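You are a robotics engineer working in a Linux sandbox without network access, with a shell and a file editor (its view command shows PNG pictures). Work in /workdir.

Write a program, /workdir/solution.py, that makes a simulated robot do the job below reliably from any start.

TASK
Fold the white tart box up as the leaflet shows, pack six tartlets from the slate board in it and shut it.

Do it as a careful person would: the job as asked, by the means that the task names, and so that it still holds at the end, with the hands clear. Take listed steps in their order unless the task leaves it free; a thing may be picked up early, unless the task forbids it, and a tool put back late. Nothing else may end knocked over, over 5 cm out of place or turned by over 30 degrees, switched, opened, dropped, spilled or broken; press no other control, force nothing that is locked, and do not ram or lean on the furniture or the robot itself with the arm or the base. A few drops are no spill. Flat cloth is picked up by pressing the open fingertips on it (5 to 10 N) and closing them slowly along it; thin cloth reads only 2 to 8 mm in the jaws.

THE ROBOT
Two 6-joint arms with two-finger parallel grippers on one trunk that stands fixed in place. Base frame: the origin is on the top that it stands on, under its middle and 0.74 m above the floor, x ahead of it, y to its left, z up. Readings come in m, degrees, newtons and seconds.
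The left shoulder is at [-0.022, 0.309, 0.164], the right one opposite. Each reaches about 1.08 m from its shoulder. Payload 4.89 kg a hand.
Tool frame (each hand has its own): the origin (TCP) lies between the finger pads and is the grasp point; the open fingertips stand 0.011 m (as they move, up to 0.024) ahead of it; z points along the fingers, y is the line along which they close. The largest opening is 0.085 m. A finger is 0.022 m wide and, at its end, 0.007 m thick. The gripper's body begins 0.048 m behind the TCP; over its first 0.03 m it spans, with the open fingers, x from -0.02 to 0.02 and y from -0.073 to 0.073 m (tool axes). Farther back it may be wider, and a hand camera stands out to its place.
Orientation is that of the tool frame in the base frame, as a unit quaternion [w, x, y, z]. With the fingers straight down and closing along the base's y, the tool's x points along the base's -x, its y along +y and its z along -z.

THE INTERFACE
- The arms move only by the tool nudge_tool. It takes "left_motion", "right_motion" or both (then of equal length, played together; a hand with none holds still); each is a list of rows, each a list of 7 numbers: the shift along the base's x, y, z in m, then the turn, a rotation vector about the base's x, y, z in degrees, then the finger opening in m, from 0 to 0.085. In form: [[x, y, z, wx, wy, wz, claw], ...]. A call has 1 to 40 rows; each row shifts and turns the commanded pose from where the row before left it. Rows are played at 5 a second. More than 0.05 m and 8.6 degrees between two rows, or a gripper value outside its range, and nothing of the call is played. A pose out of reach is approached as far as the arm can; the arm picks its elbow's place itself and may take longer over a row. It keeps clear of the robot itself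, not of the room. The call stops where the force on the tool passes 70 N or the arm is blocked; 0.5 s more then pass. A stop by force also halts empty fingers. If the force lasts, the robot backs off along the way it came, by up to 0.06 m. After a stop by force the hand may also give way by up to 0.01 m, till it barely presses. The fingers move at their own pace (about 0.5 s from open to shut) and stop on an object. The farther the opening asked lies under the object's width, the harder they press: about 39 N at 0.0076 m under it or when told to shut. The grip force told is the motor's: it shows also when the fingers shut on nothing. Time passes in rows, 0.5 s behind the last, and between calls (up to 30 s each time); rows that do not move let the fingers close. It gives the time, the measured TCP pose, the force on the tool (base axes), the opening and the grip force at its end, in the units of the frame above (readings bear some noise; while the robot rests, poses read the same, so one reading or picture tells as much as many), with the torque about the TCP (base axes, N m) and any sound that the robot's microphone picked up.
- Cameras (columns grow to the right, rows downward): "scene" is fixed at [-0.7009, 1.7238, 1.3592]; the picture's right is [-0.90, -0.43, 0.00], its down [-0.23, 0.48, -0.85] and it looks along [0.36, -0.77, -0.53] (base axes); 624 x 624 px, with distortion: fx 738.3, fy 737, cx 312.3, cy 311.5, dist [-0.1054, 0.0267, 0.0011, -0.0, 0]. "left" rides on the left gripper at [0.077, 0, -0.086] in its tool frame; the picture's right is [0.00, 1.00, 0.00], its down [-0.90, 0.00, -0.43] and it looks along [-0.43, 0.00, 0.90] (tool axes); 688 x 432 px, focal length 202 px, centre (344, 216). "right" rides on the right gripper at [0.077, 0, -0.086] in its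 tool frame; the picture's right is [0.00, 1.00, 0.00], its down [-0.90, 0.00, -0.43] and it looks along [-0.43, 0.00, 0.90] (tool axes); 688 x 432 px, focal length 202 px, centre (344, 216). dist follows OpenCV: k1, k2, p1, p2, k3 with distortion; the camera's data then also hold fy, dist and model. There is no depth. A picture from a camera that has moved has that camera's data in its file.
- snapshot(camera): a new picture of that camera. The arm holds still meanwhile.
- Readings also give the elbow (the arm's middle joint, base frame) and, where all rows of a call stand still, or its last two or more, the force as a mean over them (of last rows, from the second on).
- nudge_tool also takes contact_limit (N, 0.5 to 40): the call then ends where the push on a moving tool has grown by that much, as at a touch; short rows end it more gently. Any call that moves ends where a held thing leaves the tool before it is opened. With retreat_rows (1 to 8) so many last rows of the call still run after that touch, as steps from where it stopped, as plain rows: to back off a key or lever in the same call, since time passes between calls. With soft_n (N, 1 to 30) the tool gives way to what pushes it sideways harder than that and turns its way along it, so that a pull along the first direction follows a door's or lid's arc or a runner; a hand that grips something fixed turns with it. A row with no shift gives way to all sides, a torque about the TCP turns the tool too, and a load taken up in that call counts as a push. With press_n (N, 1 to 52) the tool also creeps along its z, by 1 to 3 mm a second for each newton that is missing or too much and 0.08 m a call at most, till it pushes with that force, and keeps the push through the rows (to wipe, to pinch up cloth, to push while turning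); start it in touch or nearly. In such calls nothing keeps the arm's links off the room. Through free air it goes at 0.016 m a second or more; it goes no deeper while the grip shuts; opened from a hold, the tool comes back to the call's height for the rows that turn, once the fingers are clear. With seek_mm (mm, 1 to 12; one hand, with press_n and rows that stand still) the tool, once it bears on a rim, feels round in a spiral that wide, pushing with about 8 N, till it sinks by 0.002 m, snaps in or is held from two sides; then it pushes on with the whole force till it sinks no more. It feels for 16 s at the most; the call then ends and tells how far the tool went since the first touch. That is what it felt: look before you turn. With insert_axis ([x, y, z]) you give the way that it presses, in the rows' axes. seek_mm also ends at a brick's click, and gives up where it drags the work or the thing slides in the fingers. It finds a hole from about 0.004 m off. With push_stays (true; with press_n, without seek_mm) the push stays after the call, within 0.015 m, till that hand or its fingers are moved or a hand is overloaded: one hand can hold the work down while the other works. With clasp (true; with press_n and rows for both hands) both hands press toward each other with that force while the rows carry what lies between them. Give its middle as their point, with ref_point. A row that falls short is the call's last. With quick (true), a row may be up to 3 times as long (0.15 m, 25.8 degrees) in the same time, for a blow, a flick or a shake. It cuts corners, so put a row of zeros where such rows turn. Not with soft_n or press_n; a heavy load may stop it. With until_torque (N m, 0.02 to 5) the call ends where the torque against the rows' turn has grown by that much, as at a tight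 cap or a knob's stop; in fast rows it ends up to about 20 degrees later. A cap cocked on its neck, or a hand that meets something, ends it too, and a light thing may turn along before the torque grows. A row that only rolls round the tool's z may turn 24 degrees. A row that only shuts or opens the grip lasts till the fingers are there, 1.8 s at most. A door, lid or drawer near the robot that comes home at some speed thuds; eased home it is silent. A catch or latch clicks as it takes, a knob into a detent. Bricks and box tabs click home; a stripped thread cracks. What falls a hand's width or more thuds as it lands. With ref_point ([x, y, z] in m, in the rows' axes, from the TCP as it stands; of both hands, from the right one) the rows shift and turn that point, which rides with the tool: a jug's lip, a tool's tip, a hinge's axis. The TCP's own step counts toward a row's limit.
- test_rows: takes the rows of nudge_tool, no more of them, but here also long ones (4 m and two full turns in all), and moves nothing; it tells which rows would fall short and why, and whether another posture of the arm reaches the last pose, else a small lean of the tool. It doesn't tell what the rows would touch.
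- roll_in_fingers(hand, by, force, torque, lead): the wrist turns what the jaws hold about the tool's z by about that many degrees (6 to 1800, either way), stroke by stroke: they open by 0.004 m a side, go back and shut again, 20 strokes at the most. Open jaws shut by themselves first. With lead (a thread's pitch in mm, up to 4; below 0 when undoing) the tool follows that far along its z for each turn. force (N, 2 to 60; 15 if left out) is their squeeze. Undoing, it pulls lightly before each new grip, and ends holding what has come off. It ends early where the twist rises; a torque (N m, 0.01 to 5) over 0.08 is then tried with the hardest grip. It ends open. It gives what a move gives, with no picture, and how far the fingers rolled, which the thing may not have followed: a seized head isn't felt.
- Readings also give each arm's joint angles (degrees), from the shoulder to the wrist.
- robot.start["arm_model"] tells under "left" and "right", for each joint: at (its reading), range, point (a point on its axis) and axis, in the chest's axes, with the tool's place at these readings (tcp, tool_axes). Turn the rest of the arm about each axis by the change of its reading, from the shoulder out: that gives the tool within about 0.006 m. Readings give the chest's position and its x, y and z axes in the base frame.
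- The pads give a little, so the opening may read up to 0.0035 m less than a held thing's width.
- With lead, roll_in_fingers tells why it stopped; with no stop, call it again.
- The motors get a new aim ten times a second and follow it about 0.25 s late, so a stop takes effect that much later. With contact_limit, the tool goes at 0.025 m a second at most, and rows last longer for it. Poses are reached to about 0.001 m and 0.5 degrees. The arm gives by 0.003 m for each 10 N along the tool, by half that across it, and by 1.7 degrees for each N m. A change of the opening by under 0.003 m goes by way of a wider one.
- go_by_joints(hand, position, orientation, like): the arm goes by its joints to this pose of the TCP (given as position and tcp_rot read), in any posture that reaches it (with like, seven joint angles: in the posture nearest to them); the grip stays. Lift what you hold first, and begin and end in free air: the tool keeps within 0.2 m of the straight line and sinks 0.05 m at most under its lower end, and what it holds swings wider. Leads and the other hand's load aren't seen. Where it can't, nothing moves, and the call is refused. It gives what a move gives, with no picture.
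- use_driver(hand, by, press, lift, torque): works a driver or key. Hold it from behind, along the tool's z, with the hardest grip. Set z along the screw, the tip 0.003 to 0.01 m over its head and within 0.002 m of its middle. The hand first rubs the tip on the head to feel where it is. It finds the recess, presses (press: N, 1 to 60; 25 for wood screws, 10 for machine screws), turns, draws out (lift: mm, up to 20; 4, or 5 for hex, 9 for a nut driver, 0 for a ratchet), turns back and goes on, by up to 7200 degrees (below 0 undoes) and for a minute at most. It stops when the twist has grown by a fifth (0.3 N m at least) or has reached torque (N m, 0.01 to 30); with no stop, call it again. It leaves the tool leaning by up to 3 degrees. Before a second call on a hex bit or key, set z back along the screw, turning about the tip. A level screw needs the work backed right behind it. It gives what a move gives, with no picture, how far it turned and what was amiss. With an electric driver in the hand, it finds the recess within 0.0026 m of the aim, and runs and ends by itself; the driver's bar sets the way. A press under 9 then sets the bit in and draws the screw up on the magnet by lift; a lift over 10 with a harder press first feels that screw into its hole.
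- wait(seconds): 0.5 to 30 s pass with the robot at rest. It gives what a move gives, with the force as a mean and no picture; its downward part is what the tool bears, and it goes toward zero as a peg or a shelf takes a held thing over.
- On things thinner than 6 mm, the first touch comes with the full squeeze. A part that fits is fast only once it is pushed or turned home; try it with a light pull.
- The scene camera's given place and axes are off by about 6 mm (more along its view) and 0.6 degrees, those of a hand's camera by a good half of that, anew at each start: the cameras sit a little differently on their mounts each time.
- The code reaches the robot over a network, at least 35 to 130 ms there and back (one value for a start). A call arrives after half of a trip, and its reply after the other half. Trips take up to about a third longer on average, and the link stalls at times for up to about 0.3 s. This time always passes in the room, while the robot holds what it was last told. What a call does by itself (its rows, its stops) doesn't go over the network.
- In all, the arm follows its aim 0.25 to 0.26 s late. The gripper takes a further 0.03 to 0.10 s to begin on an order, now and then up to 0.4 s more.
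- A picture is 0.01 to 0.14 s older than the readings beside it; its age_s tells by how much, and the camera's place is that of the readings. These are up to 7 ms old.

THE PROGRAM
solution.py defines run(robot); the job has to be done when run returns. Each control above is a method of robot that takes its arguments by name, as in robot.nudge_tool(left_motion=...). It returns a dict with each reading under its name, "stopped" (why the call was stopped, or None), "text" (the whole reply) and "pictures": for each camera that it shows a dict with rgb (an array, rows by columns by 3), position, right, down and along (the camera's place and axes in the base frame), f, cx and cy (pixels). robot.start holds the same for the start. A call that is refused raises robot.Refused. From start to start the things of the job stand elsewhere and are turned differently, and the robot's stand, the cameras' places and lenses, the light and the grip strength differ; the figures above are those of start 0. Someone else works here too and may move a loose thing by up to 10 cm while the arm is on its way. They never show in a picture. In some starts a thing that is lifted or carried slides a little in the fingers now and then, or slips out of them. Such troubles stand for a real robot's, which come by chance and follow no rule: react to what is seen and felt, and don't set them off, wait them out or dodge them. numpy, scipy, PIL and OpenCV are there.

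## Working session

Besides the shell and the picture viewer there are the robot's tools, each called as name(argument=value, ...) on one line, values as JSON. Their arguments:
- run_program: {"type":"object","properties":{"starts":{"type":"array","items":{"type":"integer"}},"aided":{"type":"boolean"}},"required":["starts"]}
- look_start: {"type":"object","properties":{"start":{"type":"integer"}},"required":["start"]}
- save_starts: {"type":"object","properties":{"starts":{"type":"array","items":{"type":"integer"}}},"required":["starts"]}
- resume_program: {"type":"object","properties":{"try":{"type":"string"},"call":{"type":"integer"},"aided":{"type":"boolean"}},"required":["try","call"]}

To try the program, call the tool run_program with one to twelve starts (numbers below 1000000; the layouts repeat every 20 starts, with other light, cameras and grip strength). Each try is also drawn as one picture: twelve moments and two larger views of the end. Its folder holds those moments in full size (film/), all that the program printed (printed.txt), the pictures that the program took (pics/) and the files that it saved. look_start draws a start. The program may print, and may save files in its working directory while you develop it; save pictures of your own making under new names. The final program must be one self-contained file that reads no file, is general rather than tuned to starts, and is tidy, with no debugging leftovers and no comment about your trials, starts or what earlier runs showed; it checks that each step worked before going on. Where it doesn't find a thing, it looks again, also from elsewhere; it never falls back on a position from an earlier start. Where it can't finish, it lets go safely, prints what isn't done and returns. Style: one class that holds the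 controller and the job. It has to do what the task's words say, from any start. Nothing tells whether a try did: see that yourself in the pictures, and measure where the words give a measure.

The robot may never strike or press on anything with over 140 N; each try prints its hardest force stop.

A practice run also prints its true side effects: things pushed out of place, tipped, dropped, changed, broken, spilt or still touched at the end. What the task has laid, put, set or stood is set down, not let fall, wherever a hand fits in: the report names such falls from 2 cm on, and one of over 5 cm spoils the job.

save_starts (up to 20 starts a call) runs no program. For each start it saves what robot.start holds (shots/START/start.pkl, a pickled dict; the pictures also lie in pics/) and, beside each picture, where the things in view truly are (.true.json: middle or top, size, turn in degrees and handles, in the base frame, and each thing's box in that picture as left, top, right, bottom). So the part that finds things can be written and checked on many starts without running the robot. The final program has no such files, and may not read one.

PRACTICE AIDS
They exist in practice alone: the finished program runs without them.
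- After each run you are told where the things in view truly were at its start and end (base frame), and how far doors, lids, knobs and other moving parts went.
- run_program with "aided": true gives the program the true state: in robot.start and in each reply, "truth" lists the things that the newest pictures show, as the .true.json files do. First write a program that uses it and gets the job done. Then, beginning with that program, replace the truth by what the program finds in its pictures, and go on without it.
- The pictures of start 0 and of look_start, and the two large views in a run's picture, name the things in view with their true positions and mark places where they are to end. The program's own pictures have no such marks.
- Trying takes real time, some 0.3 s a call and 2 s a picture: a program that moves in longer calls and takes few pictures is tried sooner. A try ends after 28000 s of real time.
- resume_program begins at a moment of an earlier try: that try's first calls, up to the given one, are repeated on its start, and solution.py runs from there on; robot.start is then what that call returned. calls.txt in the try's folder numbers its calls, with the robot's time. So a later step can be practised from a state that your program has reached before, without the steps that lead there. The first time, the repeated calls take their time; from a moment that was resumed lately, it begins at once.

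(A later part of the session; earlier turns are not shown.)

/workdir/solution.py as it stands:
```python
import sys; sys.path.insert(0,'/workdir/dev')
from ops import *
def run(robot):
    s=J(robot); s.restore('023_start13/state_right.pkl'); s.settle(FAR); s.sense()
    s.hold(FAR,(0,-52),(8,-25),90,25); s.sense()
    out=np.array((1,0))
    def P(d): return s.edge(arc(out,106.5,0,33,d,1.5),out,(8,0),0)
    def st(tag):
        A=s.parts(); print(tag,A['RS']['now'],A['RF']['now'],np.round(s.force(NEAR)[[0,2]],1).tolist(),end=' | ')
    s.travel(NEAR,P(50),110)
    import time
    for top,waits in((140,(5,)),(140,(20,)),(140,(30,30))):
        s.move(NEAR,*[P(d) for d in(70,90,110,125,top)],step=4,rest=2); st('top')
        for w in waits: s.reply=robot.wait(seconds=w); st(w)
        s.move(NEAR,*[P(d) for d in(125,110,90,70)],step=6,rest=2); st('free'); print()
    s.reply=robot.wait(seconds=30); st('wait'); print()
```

```bash
cd /workdir; cat dev/card.py dev/dry.py dev/model.py dev/lib.py; ls runs/028_start13 runs/031_start13 runs/031_start13/film | head -80
```

```text
from core import *
def _panels():
    P={'base':(None,None,None,[(-106.5,-81.5),(106.5,-81.5),(106.5,81.5),(-106.5,81.5)])}
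    band=lambda u,a,b:[(-u,a),(u,a),(u,b),(-u,b)]
    P['FW']=('base',(0,-81.5),(0,-1),band(106.5,-126.7,-81.5))
    P['WT']=('FW',(0,-126.7),(0,-1),band(106.5,-133.4,-126.7))
    P['IW']=('WT',(0,-133.4),(0,-1),band(103,-175,-133.4))
    P['BW']=('base',(0,81.5),(0,1),band(106.5,81.5,126.7))
    P['LID']=('BW',(0,126.7),(0,1),band(103,126.7,280))
    P['FL']=('LID',(0,280),(0,1),[(-97,280),(97,280),(87,316),(-87,316)])
    for s,n in((1,'R'),(-1,'L')):
        m=lambda pts:[(s*u,v) for u,v in pts]
        P[n+'S']=('base',(s*106.5,0),(s,0),m([(106.5,-78.2),(151.7,-78.2),(151.7,78.2),(106.5,78.2)]))
        P[n+'F']=(n+'S',(0,-78.2),(0,-1),m([(109,-78.2),(109,-135.5),(141,-135.5),(150.5,-120.5),(150.5,-78.2)]))
        P[n+'B']=(n+'S',(0,78.2),(0,1),m([(109,78.2),(109,128.8),(141,128.8),(150.5,113.8),(150.5,78.2)]))
        P[n+'W']=('LID',(s*103,0),(s,0),m([(103,133),(120,140),(133,155),(138.5,173),(138.5,259),(103,272)]))
    return P
PANELS=_panels()
def frames(ang):
    T={}
    for n,(par,h,o,_) in PANELS.items():
        if par is None: T[n]=(np.eye(3),np.zeros(3)); continue
        R=turn((o[1],-o[0],0),ang.get(n,0)); h=np.array([*h,1.5]); Rp,tp=T[par]
        T[n]=(Rp@R,Rp@(h-R@h)+tp)
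    return T
import cv2
def _grid(poly):
    poly=np.array(poly,np.float32); lo,hi=poly.min(0),poly.max(0)
    g=[(u,v) for u in np.linspace(lo[0],hi[0],int((hi[0]-lo[0])/6)+2) for v in np.linspace(lo[1],hi[1],int((hi[1]-lo[1])/6)+2) if cv2.pointPolygonTest(poly,(float(u),float(v)),True)>-0.1]
    return np.column_stack([g,np.full(len(g),1.5)])
GRID={n:_grid(p[3]) for n,p in PANELS.items()}
def cloud(box,ang,names=None):
    T=frames(ang); out={}
    for n in names or PANELS:
        X=GRID[n]@T[n][0].T+T[n][1]; out[n]=X@turn(UP,box[2]).T+[box[0],box[1],0]
    return out
def handboxes(w):
    t=tip_offset(w,0)[2]; B=[]
    for s in(1,-1):
        B+=[('pad',11,(s*w/2,s*(w/2+7)),(t-37.5,t)),('plate',11,(s*(w/2+7),s*(w/2+12)),(t-48,t-7)),('knuckle',15,(s*w/2,s*(w/2+32)),(t-66,t-44))]
    k=62+w*11/85
    B+=[('links',20,(-k,k),(-95,-55)),('palm',20,(-35,35),(-60,-48)),('body',38,(-38,38),(-200,-80))]
    out=[(n,np.array([0,sum(y)/2,sum(z)/2]),np.array([x,abs(y[1]-y[0])/2,abs(z[1]-z[0])/2])) for n,x,y,z in B]
    return out+[('cam',np.array([83,0,-102]),np.array([20,21,20])),('arm',np.array([50,0,-122]),np.array([30,18,12])),('box',np.array([-43,0,-105]),np.array([10,20,20]))]
def handgap(pose,C,skip=()):
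    R=attitude(pose); best=(1e9,)
    for pn,X in C.items():
        L=(X-pose[:3])@R
        for n,c,h in handboxes(pose[6]):
            if (pn,n) in skip or ('*',n) in skip or (pn,'*') in skip: continue
            d=np.abs(L-c)-h; g=(np.linalg.norm(np.maximum(d,0),axis=1)+np.minimum(d.max(1),0)).min()-1.5
            if g<best[0]: best=(round(float(g),1),pn,n)
    return best
def tablegap(pose):
    R=attitude(pose); return min((round(float(pose[2]+(R@c)[2]-np.abs(R[2])@h),1),n) for n,c,h in handboxes(pose[6]) if n!='pad')
import sys; sys.path.insert(0,'/workdir/dev')
from an import *
import ops,dv
class Dry:
    """Kinematic stand-in: mix in ahead of the job class."""
    def __init__(s,robot=None):
        s.mirror=np.ones(3); s.side={NEAR:'left',FAR:'right'}; s.reply={'stopped':None}; s.rows=[]; s.box=np.array([106,195,0.])
        s.aim={NEAR:np.array([230,190,110,0,0,-90,0.]),FAR:np.array([150,50,150,0,0,90,0.])}; s.tag=''
    def restore(s,path): d=pickle.load(open('/workdir/runs/'+path,'rb')); s.aim=d['aim']; s.box=d['box']
    def measured(s,hand): return s.aim[hand].copy() if not hasattr(s,'last') or s.last[0]!=hand else s.last[1].copy()
    def force(s,hand): return np.array([10.,10,3])
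    def sense(s): pass
    def tell(s,tag,*a,**k): s.tag=tag
    def mark(s,name): s.stage=name
    def snap(s,*a): pass
    def catch_edge(s,hand,P,R,out,k,want=10): s.travel(hand,P(R+7,0,2,10),120); s.move(hand,P(R+7,0,2,-1)); return 0,-1
    def send(s,hand,part,rows,options):
        s.ncall+=1; s.last=(hand,part[-1]); import inspect
        fn=[f.function for f in inspect.stack(0)[2:7] if f.function not in('move','<module>','run','settle','dry')][::-1]
        s.rows.append((s.stage+':'+'/'.join(fn),hand,part,s.aim[FAR if hand==NEAR else NEAR].copy()))
def report(s,limit=10):
    out={}
    for name,hand,part,other in s.rows:
        O=sph(FAR if hand==NEAR else NEAR,other)
        for p in part[1::2]+[part[-1]]:
            x=sph(hand,p)
            m={'ik':-999} if x is None else dict(x[1],NF=model.gap(x[0],O[0])[0]*1e3-8 if O else -999)
            for k,v in m.items():
                key=(name,hand,k)
                if v<limit and v<out.get(key,(999,))[0]: out[key]=(round(v),np.round(p).astype(int).tolist())
    for k,v in out.items(): print(*k,*v)
if __name__=='__main__':
    import importlib.util
    spec=importlib.util.spec_from_file_location('sol','/workdir/solution.py'); m=importlib.util.module_from_spec(spec); spec.loader.exec_module(m)
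    made=[]
    class D(Dry,m.J):
        def __init__(s,r): Dry.__init__(s); made.append(s)
    m.J=D; m.savelog=lambda:None; m.run(None); report(made[0],int(sys.argv[1]) if len(sys.argv)>1 else 10); print(made[0].ncall,'calls')
from lib import *
RANGE=np.array([[-170,170],[-95,112],[2,164],[-66,273],[-170,170],[-175,175]],float)
MIR=np.diag([1.,-1,1])
def ik(side,p,R,flip=1):
    """side +1 left, -1 right. returns q (6, deg), key points dict or None"""
    if side<0: p=MIR@p; R=MIR@R@MIR
    b=np.array([0.06,0.42,0.164]); a=R[:,2]; w=p-0.242*a; d=w-b; rho=np.hypot(d[0],d[1])
    if rho<0.135: return None
    phi=np.arctan2(d[1],d[0])+np.arcsin(0.134/rho)
    f=np.array([np.cos(phi),np.sin(phi),0]); n=np.array([-f[1],f[0],0])
    e=np.cross(a,n)
    if np.linalg.norm(e)<1e-6: return None
    e=flip*unit(e); w1=w-0.1*e
    r,h=(w1-b)@f,w1[2]-b[2]; L=np.hypot(r,h)
    c3=(L*L-0.425**2-0.392**2)/(2*0.425*0.392)
    if abs(c3)>1: return None
    q3=np.arccos(c3); q2=np.arctan2(r,h)-np.arctan2(0.392*np.sin(q3),0.425+0.392*np.cos(q3))
    q4=np.degrees(q2+q3-np.arctan2(e@f,e[2]))+90; q4=(q4+76)%360-76
    q5=180-np.degrees(np.arctan2(a@np.cross(n,e),a@n)); q5=(q5+180)%360-180
    q6=np.degrees(np.arctan2(-R[:,0]@np.cross(-a,e),-R[:,0]@e))
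    q=np.array([-np.degrees(phi),np.degrees(q2),np.degrees(q3),q4,q5,q6])
    S=b-0.138*n; E=S+0.425*(np.sin(q2)*f+np.cos(q2)*EZ)
    caps=[(b*[1,1,0]+[0,0,0.03],b+[0,0,0.02],0.07),(b,S-0.01*n,0.06),(S,E,0.055),(E-0.01*n,E+0.131*n,0.06),
          (E+0.131*n,w1+0.127*n,0.042),(w1+0.145*n,w1,0.042),(w1-0.015*e,w,0.042),(w-0.015*a,p-0.11*a,0.04)]
    if side<0: caps=[(MIR@x,MIR@y,r) for x,y,r in caps]
    return q,caps
def handcaps(p,R,w):
    t=tipdepth(w); T=lambda x,y,z: p+R@np.array([x,y,z])
    out=[]
    ky=0.054+0.015*w/0.085; kz=-0.067-0.018*(w/0.085)**1.3
    for s in(1,-1):
        out+=[(T(0,s*(w/2+0.004),t-0.009),T(0,s*(w/2+0.006),t-0.04),0.0095),(T(0,s*(w/2+0.021),t-0.052),T(0,s*(ky-0.004),kz),0.013)]
    out+=[(T(0,0,-0.07),T(0,0,-0.1),0.03),(T(0.083,0,-0.1),T(0.04,0,-0.12),0.018),(T(-0.04,0,-0.095),T(-0.04,0,-0.115),0.018)]
    return out
def spheres(caps):
    P=[];Rr=[];I=[]
    for i,(x,y,r) in enumerate(caps):
        k=max(2,int(np.linalg.norm(y-x)/(0.7*r))+2)
        P.append(np.linspace(x,y,k));Rr+= [r]*k; I+=[i]*k
    return np.vstack(P),np.array(Rr),np.array(I)
def gap(A,B):
    D=np.linalg.norm(A[0][:,None]-B[0][None],axis=2)-A[1][:,None]-B[1][None]
    i,j=np.unravel_index(D.argmin(),D.shape); return D[i,j],A[2][i],B[2][j]
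def mastgap(S):
    P,r,I=S; rr=np.hypot(P[:,0],P[:,1])
    g1=np.hypot(np.maximum(rr-0.06,0),np.maximum(P[:,2]-0.105,0))-r
    g2=rr-0.03-r
    g=np.minimum(g1,g2); i=g.argmin(); return g[i],I[i]
def leafgap(S):
    P,r,I=S; G=[]
    for sg,x0,ymax in((1,0.284+0.1*np.clip(P[:,1]-0.134,-0.2,0.06),0.44),(-1,-0.072+0*P[:,1],0.24),(-1,-0.088+0*P[:,1],0.36)):
        n=unit([-0.91*sg,0,0.42]); d=P.copy(); d[:,0]-=x0; up=d@unit([0.42*sg,0,0.91]); side=np.maximum(P[:,1]-ymax,0)
        if LEAFSIDE*sg<0: continue
        G.append(np.sqrt(np.maximum(d@n,0)**2+np.maximum(up-0.29,0)**2+side**2)+np.minimum(d@n,0)*(up<0.29)*(side==0)-r)
    g=np.min(G,0); i=g.argmin(); return g[i],I[i]
LEAFSIDE=0
def margins(near=None,far=None):
    out={};SS={}
    for nm,s,pose in(('N',1,near),('F',-1,far)):
        if pose is None: continue
        res=ik(s,pose[0],pose[1])
        if res is None: out[nm]='NOIK'; continue
        q,caps=res; hc=handcaps(*pose[:3]); SS[nm]=spheres(caps+hc)
        own=gap(spheres(caps[5:]+hc),spheres(caps[:3])); m=mastgap(SS[nm]); l=leafgap(SS[nm])
        lim=np.minimum(q-RANGE[:,0],RANGE[:,1]-q)
        out[nm]=f"q{np.round(q).astype(int).tolist()}{'!' if lim.min()<3 else ''} own {own[0]*1e3:.0f}({own[1]+5},{own[2]}) mast {m[0]*1e3:.0f}({m[1]}) leaf {l[0]*1e3:.0f}({l[1]})"
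    if len(SS)==2: g=gap(SS['N'],SS['F']); out['NF']=f"{g[0]*1e3:.0f}({g[1]},{g[2]})"
    return ' '.join(f'{k}:{v}' for k,v in out.items())
def bp(c,yaw):
    B=rot(EZ,yaw); c=np.array([*c,0.])
    def wp(tip,R,w,f=0):
        Rw=B@R; return (c+B@(np.array(tip,float)/1000)-Rw@np.array([0,f*w/2,tipdepth(w)]),Rw,w)
    return wp
import numpy as np, pickle, json, time
from scipy.spatial.transform import Rotation as Rot
from PIL import Image
np.set_printoptions(precision=4, suppress=True, linewidth=160)

def unit(v):
    v=np.asarray(v,float); return v/np.linalg.norm(v)
def rot(axis,deg):
    return Rot.from_rotvec(unit(axis)*np.radians(deg)).as_matrix()
def frame(z,y):
    z=unit(z); y=np.asarray(y,float); y=unit(y-z*(y@z)); return np.column_stack([np.cross(y,z),y,z])
def frame_zx(z,x):
    z=unit(z); x=np.asarray(x,float); x=unit(x-z*(x@z)); return np.column_stack([x,np.cross(z,x),z])
def q2R(q): return Rot.from_quat([q[1],q[2],q[3],q[0]]).as_matrix()
def R2q(R):
    q=Rot.from_matrix(R).as_quat(); return [float(q[3]),float(q[0]),float(q[1]),float(q[2])]

class Dev:
    def __init__(s,robot):
        s.r=robot; s.last=robot.start; s.cmd={}; s.grip={}; s.n=0
        for h in('left','right'):
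            s.cmd[h]=s.pose(h); s.grip[h]=min(0.085,max(0,s.last[h+'_grip_width']))
    def pose(s,h):
        return np.array(s.last[h+'_position'],float), q2R(s.last[h+'_tcp_rot'])
    def show(s,tag=''):
        r=s.last
        print(f"[{tag}] t={r.get('time_s')} stopped={r.get('stopped')}")
        for h in('left','right'):
            if h+'_position' in r:
                print('   ',h,r[h+'_position'],'F',r.get(h+'_ft_force'),'w',r.get(h+'_grip_width'),'gf',r.get(h+'_gripper_force'),'q',r.get(h+'_joint angles'))
    def rows(s,h,wps,step=0.04,ang=7.5):
        p,R=s.cmd[h]; g=s.grip[h]; out=[]
        for wp in wps:
            p2,R2,g2=wp[:3]
            p2=p if p2 is None else np.asarray(p2,float); R2=R if R2 is None else R2; g2=g if g2 is None else g2
            w=np.degrees(Rot.from_matrix(R2@R.T).as_rotvec()); d=p2-p
            n=wp[3] if len(wp)>3 else 1
            n=max(n,int(np.ceil(np.linalg.norm(d)/step)),int(np.ceil(np.linalg.norm(w)/ang)))
            for k in range(n): out.append([*map(float,d/n),*map(float,w/n),float(g+(g2-g)*(k+1)/n)])
            p,R,g=p2,R2,g2
        return out,(p,R),g
    def move(s,h,wps,step=0.04,ang=7.5,**kw):
        rows,end,g=s.rows(h,wps,step,ang)
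        for i in range(0,len(rows),40):
            s.last=s.r.nudge_tool(**{h+'_motion':rows[i:i+40]},**kw); s.n+=1
            if s.last['stopped']:
                s.cmd[h]=s.pose(h); s.grip[h]=g; return s.last
        s.cmd[h]=end; s.grip[h]=g
        return s.last
    def joints(s,h,p,R,like=None):
        kw={} if like is None else {'like':[float(v) for v in like]}
        s.last=s.r.go_by_joints(hand=h,position=[float(v) for v in p],orientation=R2q(R),**kw); s.n+=1
        s.cmd[h]=s.pose(h); return s.last
    def snap(s,cam,name=None):
        r=s.r.snapshot(camera=cam); s.n+=1
        pic=r['pictures'][cam]
        if name:
            Image.fromarray(pic['rgb']).save(name+'.png')
            pickle.dump(r,open(name+'.pkl','wb'))
        return r

import cv2
def project(pic,P):
    d=np.asarray(P,float)-pic['position']
    x=d@pic['right'];y=d@pic['down'];z=d@pic['along']
    z=np.maximum(z,1e-4); x=x/z;y=y/z
    if 'dist' in pic:
        k1,k2,p1,p2,k3=pic['dist']; r2=x*x+y*y; k=1+k1*r2+k2*r2*r2+k3*r2**3
        x,y=x*k+2*p1*x*y+p2*(r2+2*x*x), y*k+p1*(r2+2*y*y)+2*p2*x*y
    return np.stack([pic['cx']+pic['f']*x,pic['cy']+pic.get('fy',pic['f'])*y],-1)
def ortho(pic,c,yaw,ur,vr,z=0.003,res=0.0005):
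    u=np.arange(ur[0],ur[1],res); v=np.arange(vr[1],vr[0],-res)
    U,V=np.meshgrid(u,v); cy,sy=np.cos(np.radians(yaw)),np.sin(np.radians(yaw))
    P=np.stack([c[0]+cy*U-sy*V,c[1]+sy*U+cy*V,np.full_like(U,z)],-1)
    m=project(pic,P).astype(np.float32)-0.5
    return cv2.remap(pic['rgb'],m[...,0],m[...,1],cv2.INTER_CUBIC)

SHORT={'right side':'RS','left side':'LS','right front ear':'RF','left front ear':'LF','right back ear':'RB','left back ear':'LB','front wall':'FW','wall top':'WT','inner wall':'IW','back wall':'BW','lid':'LID','lid flap':'FL','left lid wing':'LW','right lid wing':'RW'}
def tstr(r):
    o=[]
    for t in r.get('truth',[]):
        n=t['name']
        if n=='white tart box': o.insert(0,f"box{t['centre']} yaw{t['yaw']} tilt{t['tilt']}")
        elif 'now' in t: o.append(f"{SHORT.get(n[15:],n)}={t['now']:.0f}")
    return o[0]+' '+' '.join(sorted(o[1:])) if o else ''
def boxpose(r):
    b=[t for t in r['truth'] if t['name']=='white tart box'][0]
    return np.array([*b['centre'][:2],0.]), b['yaw']
def say(d,tag,h=None):
    r=d.last; s=f"[{tag}] t={r.get('time_s')}"
    if r.get('stopped'): s+=f" STOP({r['stopped'][:60]})"
    for hh in ([h] if h else ('left','right')):
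        if hh+'_position' in r: s+=f" {hh[0]}:{r[hh+'_position']} F{r.get(hh+'_ft_force')} w{r.get(hh+'_grip_width')}"
    for k in r:
        if 'sound' in k or 'heard' in k or 'micro' in k: s+=f' {k}:{r[k]}'
    print(s,'|',tstr(r))

def tipdepth(w): return float(np.interp(w,[0,0.02,0.04,0.06,0.085],[0.024,0.0242,0.0225,0.019,0.011]))

EU,EV,EZ=np.eye(3)
def lean(y,*tilts):
    """hand pointing down with its y along the given box direction, then its top leaned toward each (direction, deg)"""
    R=frame(-EZ,y)
    for dvec,deg in tilts: R=rot(np.cross(EZ,dvec),deg)@R
    return R
class BoxDev(Dev):
    def setbox(s,c=None,yaw=None):
        if c is None: c,yaw=boxpose(s.last)
        s.c=np.array([c[0],c[1],0.]); s.B=rot([0,0,1],yaw)
    def wp(s,tip,R,w,f=0,n=1):
        Rw=s.B@R
        return (s.c+s.B@(np.array(tip,float)/1000)-Rw@np.array([0,f*w/2,tipdepth(w)]),Rw,w,n)
    def tip(s,h,f=0):
        p,R=s.pose(h); w=s.last[h+'_grip_width']
        return np.round(s.B.T@(p+R@np.array([0,f*w/2,tipdepth(w)])-s.c)*1000,1)
    def tell(s,tag,h,f=0,keys=None):
        r=s.last; F=r.get(h+'_mean force',r.get(h+'_ft_force')); F=np.round(s.B.T@F,1)
        ts=tstr(r).split(); ang=[x for x in ts if '=' in x and (keys is None or x.split('=')[0] in keys)]
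        extra=[l for l in r['text'].split('\n') if not l.startswith(('left','right','time_s','chest','head pan'))]
        b=[t for t in r['truth'] if t['name']=='white tart box'][0]
        print(f"{s.n}:{tag}",s.tip(h,f),'F',F,'w',r[h+'_grip_width'],' '.join(ang),b['centre'],b['yaw'],b['tilt'],' | '.join(e[:70] for e in extra))
    def sync(s,h): s.cmd[h]=s.pose(h)
    def hold(s,h,uv,R,N=25):
        s.move(h,[s.wp((*uv,70),R,0),s.wp((*uv,10),R,0)])
        s.move(h,[s.wp((*uv,-5),R,0,n=8)],contact_limit=3)
        s.move(h,[(None,None,0,4)],press_n=N,push_stays=True,insert_axis=[0,0,-1]); s.sync(h)
STILL=(None,None,None,3)
def sheet(files,out='/tmp/a.png',cols=2,scale=1.0):
    ims=[Image.open(f).convert('RGB') for f in files]
    w=max(i.width for i in ims);h=max(i.height for i in ims)
    W=Image.new('RGB',(w*cols,h*((len(ims)+cols-1)//cols)))
    for i,im in enumerate(ims): W.paste(im,((i%cols)*w,(i//cols)*h))
    W.resize((int(W.width*scale),int(W.height*scale)),Image.LANCZOS).save(out)
runs/028_start13:
calls.txt
film
film.png
log.pkl
printed.txt
solution.py
state_LB.pkl
state_LF.pkl
state_P3.pkl
state_RB.pkl
state_ears.pkl
state_held.pkl
state_raised.pkl
state_rolled.pkl

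runs/031_start13:
calls.txt
film
film.png
log.pkl
printed.txt
solution.py
state_raised.pkl
state_rolled.pkl

runs/031_start13/film:
00_0s.png
01_30s.png
02_49s.png
03_73s.png
04_100s.png
05_122s.png
06_163s.png
07_194s.png
08_243s.png
09_305s.png
10_365s.png
11_427s.png
```

```bash
cd /workdir; cat runs/031_start13/printed.txt; echo ------; cat runs/032_start13/printed.txt; echo -----; cat runs/028_start13/printed.txt | tail -60; ls start0/pics; cat start0/pics/000_scene.true.json 2>/dev/null | head -50
```

```text
7:edge dz-2.5 r92.5 [-2.2, -187.8, -0.1] F[-3.0, -10.7, 8.5] w0.2 FW=0 WT=0 IW=0 RS=79 RF=87 LF=86 [131.1, 204.6, -0.8] 
9:pass1 off3.6 [-2.2, -162.8, 27.1] F[0.0, -3.2, -0.5] w0.2 FW=10 WT=10 IW=32 RS=79 RF=87 LF=86 [131.9, 206.9, -1.4] 
10:back [-1.4, -192.9, 4.1] F[-1.4, 2.0, 10.5] w0.2 FW=7 WT=6 IW=23 RS=79 RF=87 LF=86 [131.9, 206.6, -1.4] 
11:under [-1.8, -177.4, 4.1] F[-0.5, -9.1, 18.0] w0.2 FW=7 WT=6 IW=23 RS=79 RF=87 LF=86 [131.9, 206.6, -1.4] 
12:(78.5, 15) [-2.3, -167.2, 16.5] F[0.4, -1.4, -0.6] w0.2 FW=9 WT=7 IW=24 RS=79 RF=87 LF=86 [132.1, 206.4, -1.3] 
13:(76.5, 30) [-1.0, -158.0, 34.6] F[0.4, -1.7, -1.4] w0.2 FW=18 WT=9 IW=28 RS=79 RF=87 LF=86 [132.1, 206.4, -1.3] 
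14:(75, 60) [-1.5, -128.7, 60.3] F[-0.1, -3.1, -0.0] w0.2 FW=47 WT=10 IW=28 RS=79 RF=87 LF=86 [131.9, 206.4, -1.3] 
15:(77, 95) [-1.0, -84.6, 73.9] F[0.8, -1.6, 1.1] w0.2 FW=83 WT=8 IW=25 RS=79 LS=80 RF=88 LF=88 [131.8, 206.2, -1.5] 
== raised at call 15
16:wt(30,) [-1.1, -76.9, 73.6] F[0.2, -2.3, 0.5] w0.2 FW=91 WT=8 IW=24 RS=79 LS=80 RF=93 LF=93 [131.8, 206.2, -1.5] 
17:wt(45, 60) [-1.4, -63.8, 65.6] F[0.8, -2.3, 6.1] w0.2 FW=95 WT=17 IW=39 RS=78 LS=78 RF=118 LF=118 [131.8, 206.0, -1.5] 
18:wt(75,) [-1.2, -59.3, 58.6] F[-0.2, -0.9, 6.4] w0.2 FW=95 WT=30 IW=43 RS=78 LS=77 RF=120 LF=117 [131.8, 206.0, -1.5] 
19:turned [-0.6, -49.9, 59.3] F[2.2, -1.5, 4.3] w0.2 FW=95 WT=30 IW=42 RS=78 LS=76 RF=118 LF=112 [131.8, 206.0, -1.5] 
20:iw0 [-1.3, -41.8, 53.9] F[0.9, 3.5, 11.7] w48.8 FW=94 WT=32 IW=49 RS=78 LS=78 RF=111 LF=110 [131.8, 205.8, -1.6] 
21:iw(20, 3) [-1.4, -40.0, 47.4] F[-0.8, 7.1, 15.3] w44.6 FW=92 WT=32 IW=61 RS=81 LS=81 RF=110 LF=109 [131.8, 205.8, -1.6] 
22:iw(40, 0) [-1.3, -41.7, 45.1] F[-2.4, 4.6, 30.3] w41.2 FW=92 WT=26 IW=72 RS=82 LS=82 RF=109 LF=108 [131.8, 205.6, -1.4] 
23:iw(60, 0) [-1.5, -58.1, 25.7] F[0.3, 0.8, 9.6] w25.8 FW=90 WT=36 IW=108 RS=85 LS=85 RF=91 LF=90 [131.8, 205.6, -1.4] 
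24:iw(80, 0) [-1.5, -65.6, 20.7] F[0.6, 1.9, 7.4] w18.1 FW=90 WT=40 IW=120 RS=87 LS=87 RF=90 LF=90 [131.8, 205.6, -1.4] 
25:iw(90, -1) [-1.4, -69.5, 19.7] F[-0.4, 1.5, 4.9] w14.3 FW=90 WT=45 IW=123 RS=87 LS=87 RF=90 LF=90 [131.8, 205.6, -1.4] 
26:open [-1.5, -75.9, 21.5] F[-0.1, 1.8, 2.1] w30.9 FW=89 WT=36 IW=115 RS=87 LS=87 RF=90 LF=90 [131.8, 205.4, -1.4] 
== rolled at call 26
------
11:edge dz-2.5 r39.2 [161.9, 8.8, 0.4] F[11.9, 0.8, 0.2] w0.0 RS=0 RF=0 RB=0 [105.0, 195.6, -9.0] 
13:pass1 off-0.8 [149.8, 9.3, 26.9] F[13.7, 1.5, 5.4] w0.0 RS=39 RF=0 RB=0 [104.0, 196.0, -8.6] 
14:back [167.2, 9.1, 3.3] F[0.6, -0.2, -0.1] w0.0 RS=16 RF=0 RB=0 [104.0, 196.2, -8.6] 
15:under [157.6, 9.3, 4.8] F[4.6, -0.2, 0.8] w0.0 RS=18 RF=0 RB=0 [104.0, 196.2, -8.6] 
16:40 [146.0, 9.5, 23.8] F[6.8, 2.1, 1.4] w0.0 RS=46 RF=0 RB=0 [104.0, 196.2, -8.6] 
17:top [87.2, 8.6, 18.4] F[5.9, -0.6, 17.6] w0.0 RS=150 RF=-39 RB=-39 [104.0, 196.2, -8.6] 
18:free [131.8, 8.8, 73.2] F[1.4, 0.3, 0.1] w0.0 RS=80 RF=-18 RB=-18 [104.0, 196.4, -8.5] 
32:gripped [107.3, 10.8, 21.3] F[-0.2, 0.2, 0.6] w3.0 RS=87 [103.7, 195.6, -8.9] 
33:slid [106.4, 9.6, 21.4] F[-0.1, 0.3, 0.3] w3.1 RS=87 [102.6, 192.4, -0.3] 
35:letgo [106.5, 9.5, 72.4] F[0.5, -0.7, 0.0] w30.1 RS=80 [102.6, 192.4, -0.3] 
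== right at call 35
53:edge dz-2.5 r40.9 [-161.3, -22.2, 0.1] F[-9.3, 2.6, 4.8] w0.0 LS=-0 LF=0 LB=0 [103.6, 192.6, -0.3] 
55:pass1 off-0.2 [-149.1, -21.3, 25.3] F[-16.4, 3.0, 6.2] w0.0 LS=38 LF=0 LB=0 [106.4, 193.2, -0.5] 
56:back [-167.7, -21.9, 4.0] F[0.5, 0.0, -1.0] w0.0 LS=15 LF=0 LB=0 [106.4, 193.2, -0.5] 
57:under [-155.9, -22.4, 3.1] F[-2.6, 0.6, -0.0] w0.0 LS=15 LF=0 LB=0 [106.4, 193.2, -0.5] 
58:40 [-144.9, -22.7, 23.9] F[-6.4, 0.5, -0.2] w0.0 LS=45 LF=0 LB=0 [106.4, 193.2, -0.5] 
59:top [-85.1, -22.5, 15.6] F[-9.5, 2.9, 17.4] w0.0 LS=154 LF=-55 LB=-55 [106.4, 193.2, -0.5] 
60:free [-130.3, -21.3, 72.5] F[0.3, -0.5, 0.4] w0.0 LS=81 LF=-26 LB=-26 [106.4, 193.2, -0.5] 
== sides at call 65
70:gripped [107.6, 10.9, 21.3] F[0.0, 0.0, 0.7] w2.7 RS=86 [105.8, 192.6, -0.8] 
71:slid [109.5, 10.7, 21.3] F[4.0, 2.6, 0.7] w7.3 RS=87 [125.1, 194.9, 7.7] 
73:letgo [108.5, 10.1, 70.7] F[0.8, 0.1, 0.8] w30.1 RS=80 [124.9, 195.6, 7.8] 
   !! miss 89 near 26
89:ear90 [-123.1, 104.6, 13.5] F[-0.6, -1.4, -0.2] w0.2 LS=79 LB=-0 [125.2, 197.0, 7.6] 
   !! miss 90 near 26
90:eartop [-126.3, 71.9, 26.1] F[-0.8, 0.2, -0.2] w20.2 LS=94 LB=5 [129.4, 192.8, 8.2] 
   !! miss 91 near 48
91:earfree [-116.5, 102.2, 19.1] F[-2.5, 0.1, -0.4] w32.6 LS=114 LB=3 [130.0, 194.0, 7.6] 
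== LB at call 98
   !! miss 99 near 49
   !! miss 100 near 50
106:gripped [106.8, -9.3, 20.8] F[-0.4, -0.1, 0.2] w3.3 RS=79 [352.0, 247.0, 5.8] 
107:slid [108.9, -10.5, 22.3] F[-0.3, -0.1, 0.1] w2.5 RS=79 [326.0, 198.6, -9.9] 
109:letgo [106.9, -9.2, 72.8] F[-0.6, 1.1, -0.1] w30.3  [326.7, 198.8, -9.7] 
== held at call 121
125:ear90 [101.4, 95.9, 10.5] F[-0.3, 0.6, 0.6] w47.7 RS=88 RB=89 [326.3, 199.0, -9.7] 
126:eartop [100.1, 57.8, 13.2] F[0.1, 0.2, -0.1] w17.9 RS=80 RB=158 [325.5, 198.3, -9.4] tilt1
127:earfree [97.0, 100.0, 66.8] F[-0.6, 0.3, -1.2] w27.6 RS=78 RB=84 [325.5, 198.3, -9.4] 
== RB at call 127
133:ear90 [-102.7, -90.5, 10.5] F[-0.5, -0.4, 0.3] w44.9 LS=84 LF=90 [325.6, 198.4, -9.4] 
134:eartop [-99.7, -53.8, 12.1] F[0.2, -0.4, 0.3] w17.9 LS=82 LF=157 [328.4, 200.0, -10.3] 
135:earfree [-99.2, -98.8, 67.1] F[-0.1, -0.2, 0.0] w26.2 LS=79 LF=84 [328.4, 200.0, -10.3] 
== LF at call 142
152:ear90 [102.7, -90.2, 12.6] F[-0.0, -0.7, 0.0] w44.5 RS=82 RF=89 [328.2, 199.4, -10.5] 
153:eartop [100.8, -49.9, 13.7] F[1.3, -0.9, -0.9] w16.8 RS=86 RF=160 [328.4, 199.4, -10.4] 
154:earfree [97.9, -97.2, 69.1] F[-0.1, 0.3, 0.4] w26.8 RS=80 RF=87 [328.4, 199.2, -10.4] 
== ears at call 162
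169:gripped [107.1, -0.4, 21.6] F[-0.1, -0.1, 1.2] w3.3 RS=87 [328.1, 199.1, -10.5] 
170:slid [109.4, -1.4, 22.1] F[0.1, -1.2, 0.2] w3.3 RS=87 [132.1, 202.4, 0.8] 
172:letgo [107.4, -1.2, 72.2] F[0.6, 0.1, -0.4] w29.9 RS=80 [133.4, 197.7, 1.8] 
== P3 at call 178
182:edge dz-2.5 r90.5 [-0.0, -186.8, 0.2] F[1.5, -10.4, 5.9] w0.2 FW=-0 WT=0 IW=-0 RS=80 RF=86 LF=84 [133.9, 198.1, 1.4] 
184:pass1 off1.5 [-0.2, -165.0, 33.4] F[-4.1, -15.8, 14.8] w0.2 FW=-0 WT=9 IW=46 RS=80 RF=86 LF=84 [134.4, 200.7, 1.1] 
185:back [0.5, -193.3, 4.3] F[-0.2, -0.4, -0.2] w0.2 FW=0 WT=1 IW=20 RS=80 RF=86 LF=84 [134.6, 200.5, 1.2] 
186:under [0.1, -175.5, 4.0] F[-0.0, -3.8, 0.5] w0.2 FW=0 WT=3 IW=26 RS=80 RF=86 LF=84 [134.6, 200.3, 1.0] 
187:(78.5, 15) [0.8, -166.4, 17.9] F[1.2, -3.1, -1.9] w0.2 FW=6 WT=6 IW=32 RS=80 RF=86 LF=84 [135.4, 199.2, 1.7] 
188:(76.5, 30) [0.9, -157.2, 34.6] F[-0.1, -2.0, -1.2] w0.2 FW=16 WT=8 IW=34 RS=80 RF=86 LF=84 [135.4, 199.2, 1.7] 
189:(75, 60) [0.1, -127.9, 62.3] F[0.5, -3.1, 0.3] w0.2 FW=44 WT=9 IW=36 RS=80 RF=86 LF=84 [135.4, 199.2, 1.7] 
190:(77, 95) [1.0, -84.4, 73.5] F[1.0, -1.8, 0.1] w0.2 FW=81 WT=7 IW=31 RS=80 LS=80 RF=88 LF=88 [135.4, 199.2, 1.7] 
== raised at call 190
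191:turned [0.2, -100.3, 67.6] F[-0.9, -1.6, 0.7] w0.2 FW=74 WT=4 IW=26 RS=80 LS=80 RF=87 LF=86 [135.2, 199.2, 1.6] 
192:w(-86, 64) [-0.3, -86.6, 65.9] F[0.4, -1.5, 2.4] w0.2 FW=84 WT=4 IW=26 RS=80 LS=80 RF=88 LF=88 [135.2, 199.2, 1.5] 
193:w(-78, 63) [0.1, -79.1, 65.3] F[0.2, -1.3, 2.5] w0.2 FW=91 WT=4 IW=26 RS=80 LS=80 RF=91 LF=91 [135.2, 199.0, 1.5] 
194:w(-72, 60) [-0.1, -73.6, 63.3] F[-0.1, -4.0, 3.1] w0.2 FW=93 WT=8 IW=30 RS=80 LS=79 RF=108 LF=107 [135.2, 199.0, 1.5] 
195:w(-67, 56) [0.1, -68.7, 60.8] F[-2.2, -3.6, 6.3] w0.2 FW=95 WT=13 IW=38 RS=79 LS=78 RF=126 LF=121 [135.2, 199.0, 1.5] 
196:opened [0.4, -60.7, 61.3] F[-1.1, -1.4, 3.5] w33.5 FW=99 WT=9 IW=35 RS=73 LS=69 RF=132 LF=124 [135.2, 199.0, 1.5] 
197:i(-61, 48) [1.3, -58.8, 53.1] F[-0.7, 0.1, 9.0] w34.8 FW=98 WT=10 IW=38 RS=72 LS=69 RF=126 LF=118 [135.2, 199.0, 1.5] 
198:i(-61, 42) [0.4, -58.6, 46.1] F[-0.9, -2.1, 5.2] w34.9 FW=98 WT=9 IW=34 RS=72 LS=68 RF=124 LF=115 [135.2, 198.8, 1.5] 
199:i(-61, 36) [0.7, -57.4, 42.4] F[-1.4, 1.9, 9.2] w34.5 FW=95 WT=11 IW=41 RS=72 LS=68 RF=108 LF=106 [135.2, 198.8, 1.5] 
200:i(-62, 30) [0.8, -56.0, 37.0] F[-1.9, 2.6, 9.7] w32.3 FW=92 WT=13 IW=52 RS=73 LS=70 RF=100 LF=104 [135.2, 198.8, 1.5] 
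201:i(-66, 24) [0.9, -55.5, 31.4] F[0.1, 2.3, 9.9] w37.4 FW=89 WT=13 IW=62 RS=74 LS=72 RF=98 LF=102 [135.2, 198.6, 1.3] 
202:i(-71, 20) [0.7, -52.6, 28.7] F[-0.4, 1.5, 9.4] w47.2 FW=91 WT=13 IW=63 RS=74 LS=72 RF=101 LF=106 [135.2, 198.6, 1.3] 
203:i(-75, 18) [0.7, -51.3, 27.4] F[0.5, 1.2, 8.3] w53.1 FW=92 WT=13 IW=63 RS=75 LS=73 RF=103 LF=107 [135.2, 198.6, 1.3] 
204:open [1.1, -76.7, 29.4] F[-1.0, 1.5, 7.3] w47.7 FW=92 WT=10 IW=63 RS=75 LS=73 RF=99 LF=103 [135.2, 198.6, 1.3] 
== rolled at call 204
-----
12:gripped [109.0, 9.3, 19.9] F[-0.3, -0.2, -0.0] w2.6 RS=80 [107.0, 197.0, -0.9] 
13:slid [109.8, 9.7, 21.0] F[0.1, 0.3, -0.0] w3.2 RS=80 [130.0, 175.4, 18.8] 
15:letgo [108.7, 10.6, 70.7] F[0.3, -0.5, 0.5] w29.8 RS=79 [129.8, 175.0, 18.8] 
31:ear90 [-98.0, 94.0, 6.8] F[-1.8, 2.5, 4.3] w54.9 LS=85 LB=89 [130.0, 175.4, 18.8] 
32:eartop [-98.5, 61.1, 13.2] F[-1.6, 0.8, -0.8] w20.5 LS=78 LB=156 [131.0, 176.0, 18.6] 
33:earfree [-94.2, 101.1, 65.5] F[0.3, -0.2, 0.6] w28.5 LS=74 LB=84 [131.8, 177.4, 17.8] 
== LB at call 38
43:gripped [109.2, -10.9, 20.5] F[0.0, -0.2, -0.0] w2.9 RS=80 [131.1, 176.9, 17.7] 
44:slid [110.7, -10.9, 20.5] F[0.0, -0.1, -0.0] w2.9 RS=80 [111.2, 205.0, -10.2] 
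46:letgo [111.4, -11.4, 71.0] F[-0.1, 0.9, -0.6] w30.2 RS=79 [111.0, 204.9, -10.0] 
== held at call 56
60:ear90 [102.5, 94.9, 10.4] F[0.3, 0.5, 0.6] w47.7 RS=86 RB=91 [111.3, 205.0, -10.3] 
61:eartop [99.8, 59.0, 12.8] F[0.2, 0.3, -0.3] w16.5 RS=81 RB=158 [110.0, 204.5, -9.7] tilt1
62:earfree [98.3, 101.2, 66.8] F[-0.1, 1.0, -0.6] w25.5 RS=72 RB=86 [108.4, 203.6, -8.9] 
== RB at call 62
66:ear90 [-102.0, -90.4, 12.4] F[-0.3, -0.6, -0.0] w47.0 LS=83 LF=90 [108.4, 203.8, -8.7] 
67:eartop [-100.5, -53.3, 13.6] F[-1.7, -0.8, -0.1] w15.5 LS=83 LF=160 [111.0, 205.2, -9.8] 
68:earfree [-98.6, -100.3, 68.7] F[-0.5, -0.2, -0.3] w24.6 LS=80 LF=85 [111.0, 205.2, -9.8] 
== LF at call 75
85:ear90 [102.1, -88.9, 12.5] F[-0.0, -1.0, 0.0] w45.2 RS=82 RF=92 [111.0, 204.8, -9.8] 
86:eartop [101.2, -49.7, 13.9] F[2.0, -1.6, -0.4] w14.6 RS=88 RF=164 [110.8, 204.8, -9.7] 
87:earfree [97.7, -97.3, 69.2] F[-0.5, -0.6, -0.7] w25.5 RS=79 RF=88 [111.0, 204.4, -9.9] 
== ears at call 97
102:gripped [109.5, 0.0, 19.6] F[-0.1, 0.1, 0.5] w2.9 RS=80 [111.0, 204.3, -9.9] 
103:slid [109.5, -0.4, 19.6] F[0.2, 0.3, -0.1] w2.9 RS=80 [129.9, 205.0, 0.0] 
105:letgo [109.1, 1.0, 71.3] F[0.5, -0.6, 0.2] w30.3 RS=79 [129.9, 205.0, 0.0] 
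== P3 at call 111
119:edge dz-1.0 r92.5 [-1.7, -186.4, 0.0] F[-1.1, -8.6, 5.6] w0.0 FW=0 WT=0 IW=-0 RS=79 RF=88 LF=85 [130.6, 205.6, -0.3] 
121:pass1 off2.8 [-0.8, -170.2, 39.9] F[-0.1, -0.2, 0.1] w0.0 FW=0 WT=-0 IW=-0 RS=79 RF=88 LF=85 [130.9, 206.8, -0.6] 
122:back [-1.0, -194.0, 2.8] F[-2.3, 2.0, 6.1] w0.0 FW=0 WT=-0 IW=-0 RS=79 RF=88 LF=85 [130.9, 206.6, -0.8] 
123:35 [-1.3, -158.4, 44.7] F[0.2, 0.0, -0.2] w0.0 FW=0 WT=-0 IW=-0 RS=79 RF=88 LF=85 [130.9, 206.3, -0.7] 
124:90 [-1.4, -94.6, 80.2] F[0.0, 0.1, -0.0] w0.0 FW=0 WT=-0 IW=-0 RS=79 LS=80 RF=88 LF=85 [131.2, 206.4, -0.8] 
== raised at call 124
125:wt(15, 30) [-0.4, -74.5, 77.3] F[0.1, -0.1, -0.1] w0.0 FW=0 WT=-0 IW=-0 RS=79 LS=80 RF=88 LF=85 [131.2, 206.4, -0.8] 
126:wt(45, 60) [-1.3, -59.6, 65.3] F[-0.3, -0.1, -0.4] w0.0 FW=0 WT=-0 IW=-0 RS=79 LS=80 RF=88 LF=85 [131.2, 206.4, -0.8] 
127:wt(75,) [-0.9, -55.5, 56.5] F[-0.2, -0.4, -0.4] w0.0 FW=0 WT=-0 IW=-0 RS=79 LS=80 RF=88 LF=85 [131.2, 206.2, -0.6] 
128:turned [-1.4, -49.8, 56.6] F[0.6, 0.4, 0.0] w0.0 FW=0 WT=-0 IW=-0 RS=79 LS=80 RF=88 LF=85 [131.2, 206.2, -0.6] 
129:iw0 [-1.0, -44.5, 47.8] F[0.1, -0.1, -0.1] w45.8 FW=0 WT=-0 IW=-0 RS=79 LS=80 RF=88 LF=85 [131.2, 206.2, -0.6] 
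130:iw(20, 3) [-1.9, -45.6, 37.0] F[0.1, 0.1, 0.1] w38.7 FW=0 WT=-0 IW=-0 RS=79 LS=80 RF=88 LF=85 [131.2, 206.2, -0.6] 
131:iw(40, 0) [-1.9, -50.4, 28.3] F[0.1, -0.0, 0.1] w31.8 FW=0 WT=-0 IW=-0 RS=79 LS=80 RF=88 LF=85 [131.2, 206.0, -0.6] 
132:iw(60, 0) [-1.1, -57.4, 21.5] F[-0.2, -0.3, 0.3] w23.9 FW=0 WT=-0 IW=-0 RS=79 LS=80 RF=88 LF=85 [131.2, 206.0, -0.6] 
133:iw(80, 0) [-1.8, -66.4, 17.4] F[-0.4, 0.0, -0.2] w14.5 FW=0 WT=-0 IW=-0 RS=79 LS=80 RF=88 LF=85 [131.2, 206.0, -0.6] 
134:iw(90, -1) [-1.1, -70.9, 16.7] F[0.2, 0.1, 0.1] w9.3 FW=0 WT=-0 IW=-0 RS=79 LS=80 RF=88 LF=85 [131.2, 206.0, -0.6] 
135:open [-1.1, -75.5, 17.4] F[0.2, 0.1, 0.1] w29.9 FW=0 WT=-0 IW=-0 RS=79 LS=80 RF=88 LF=85 [131.2, 206.0, -0.6] 
== rolled at call 135
000_left.json
000_left.png
000_right.json
000_right.png
000_scene.json
000_scene.png
```

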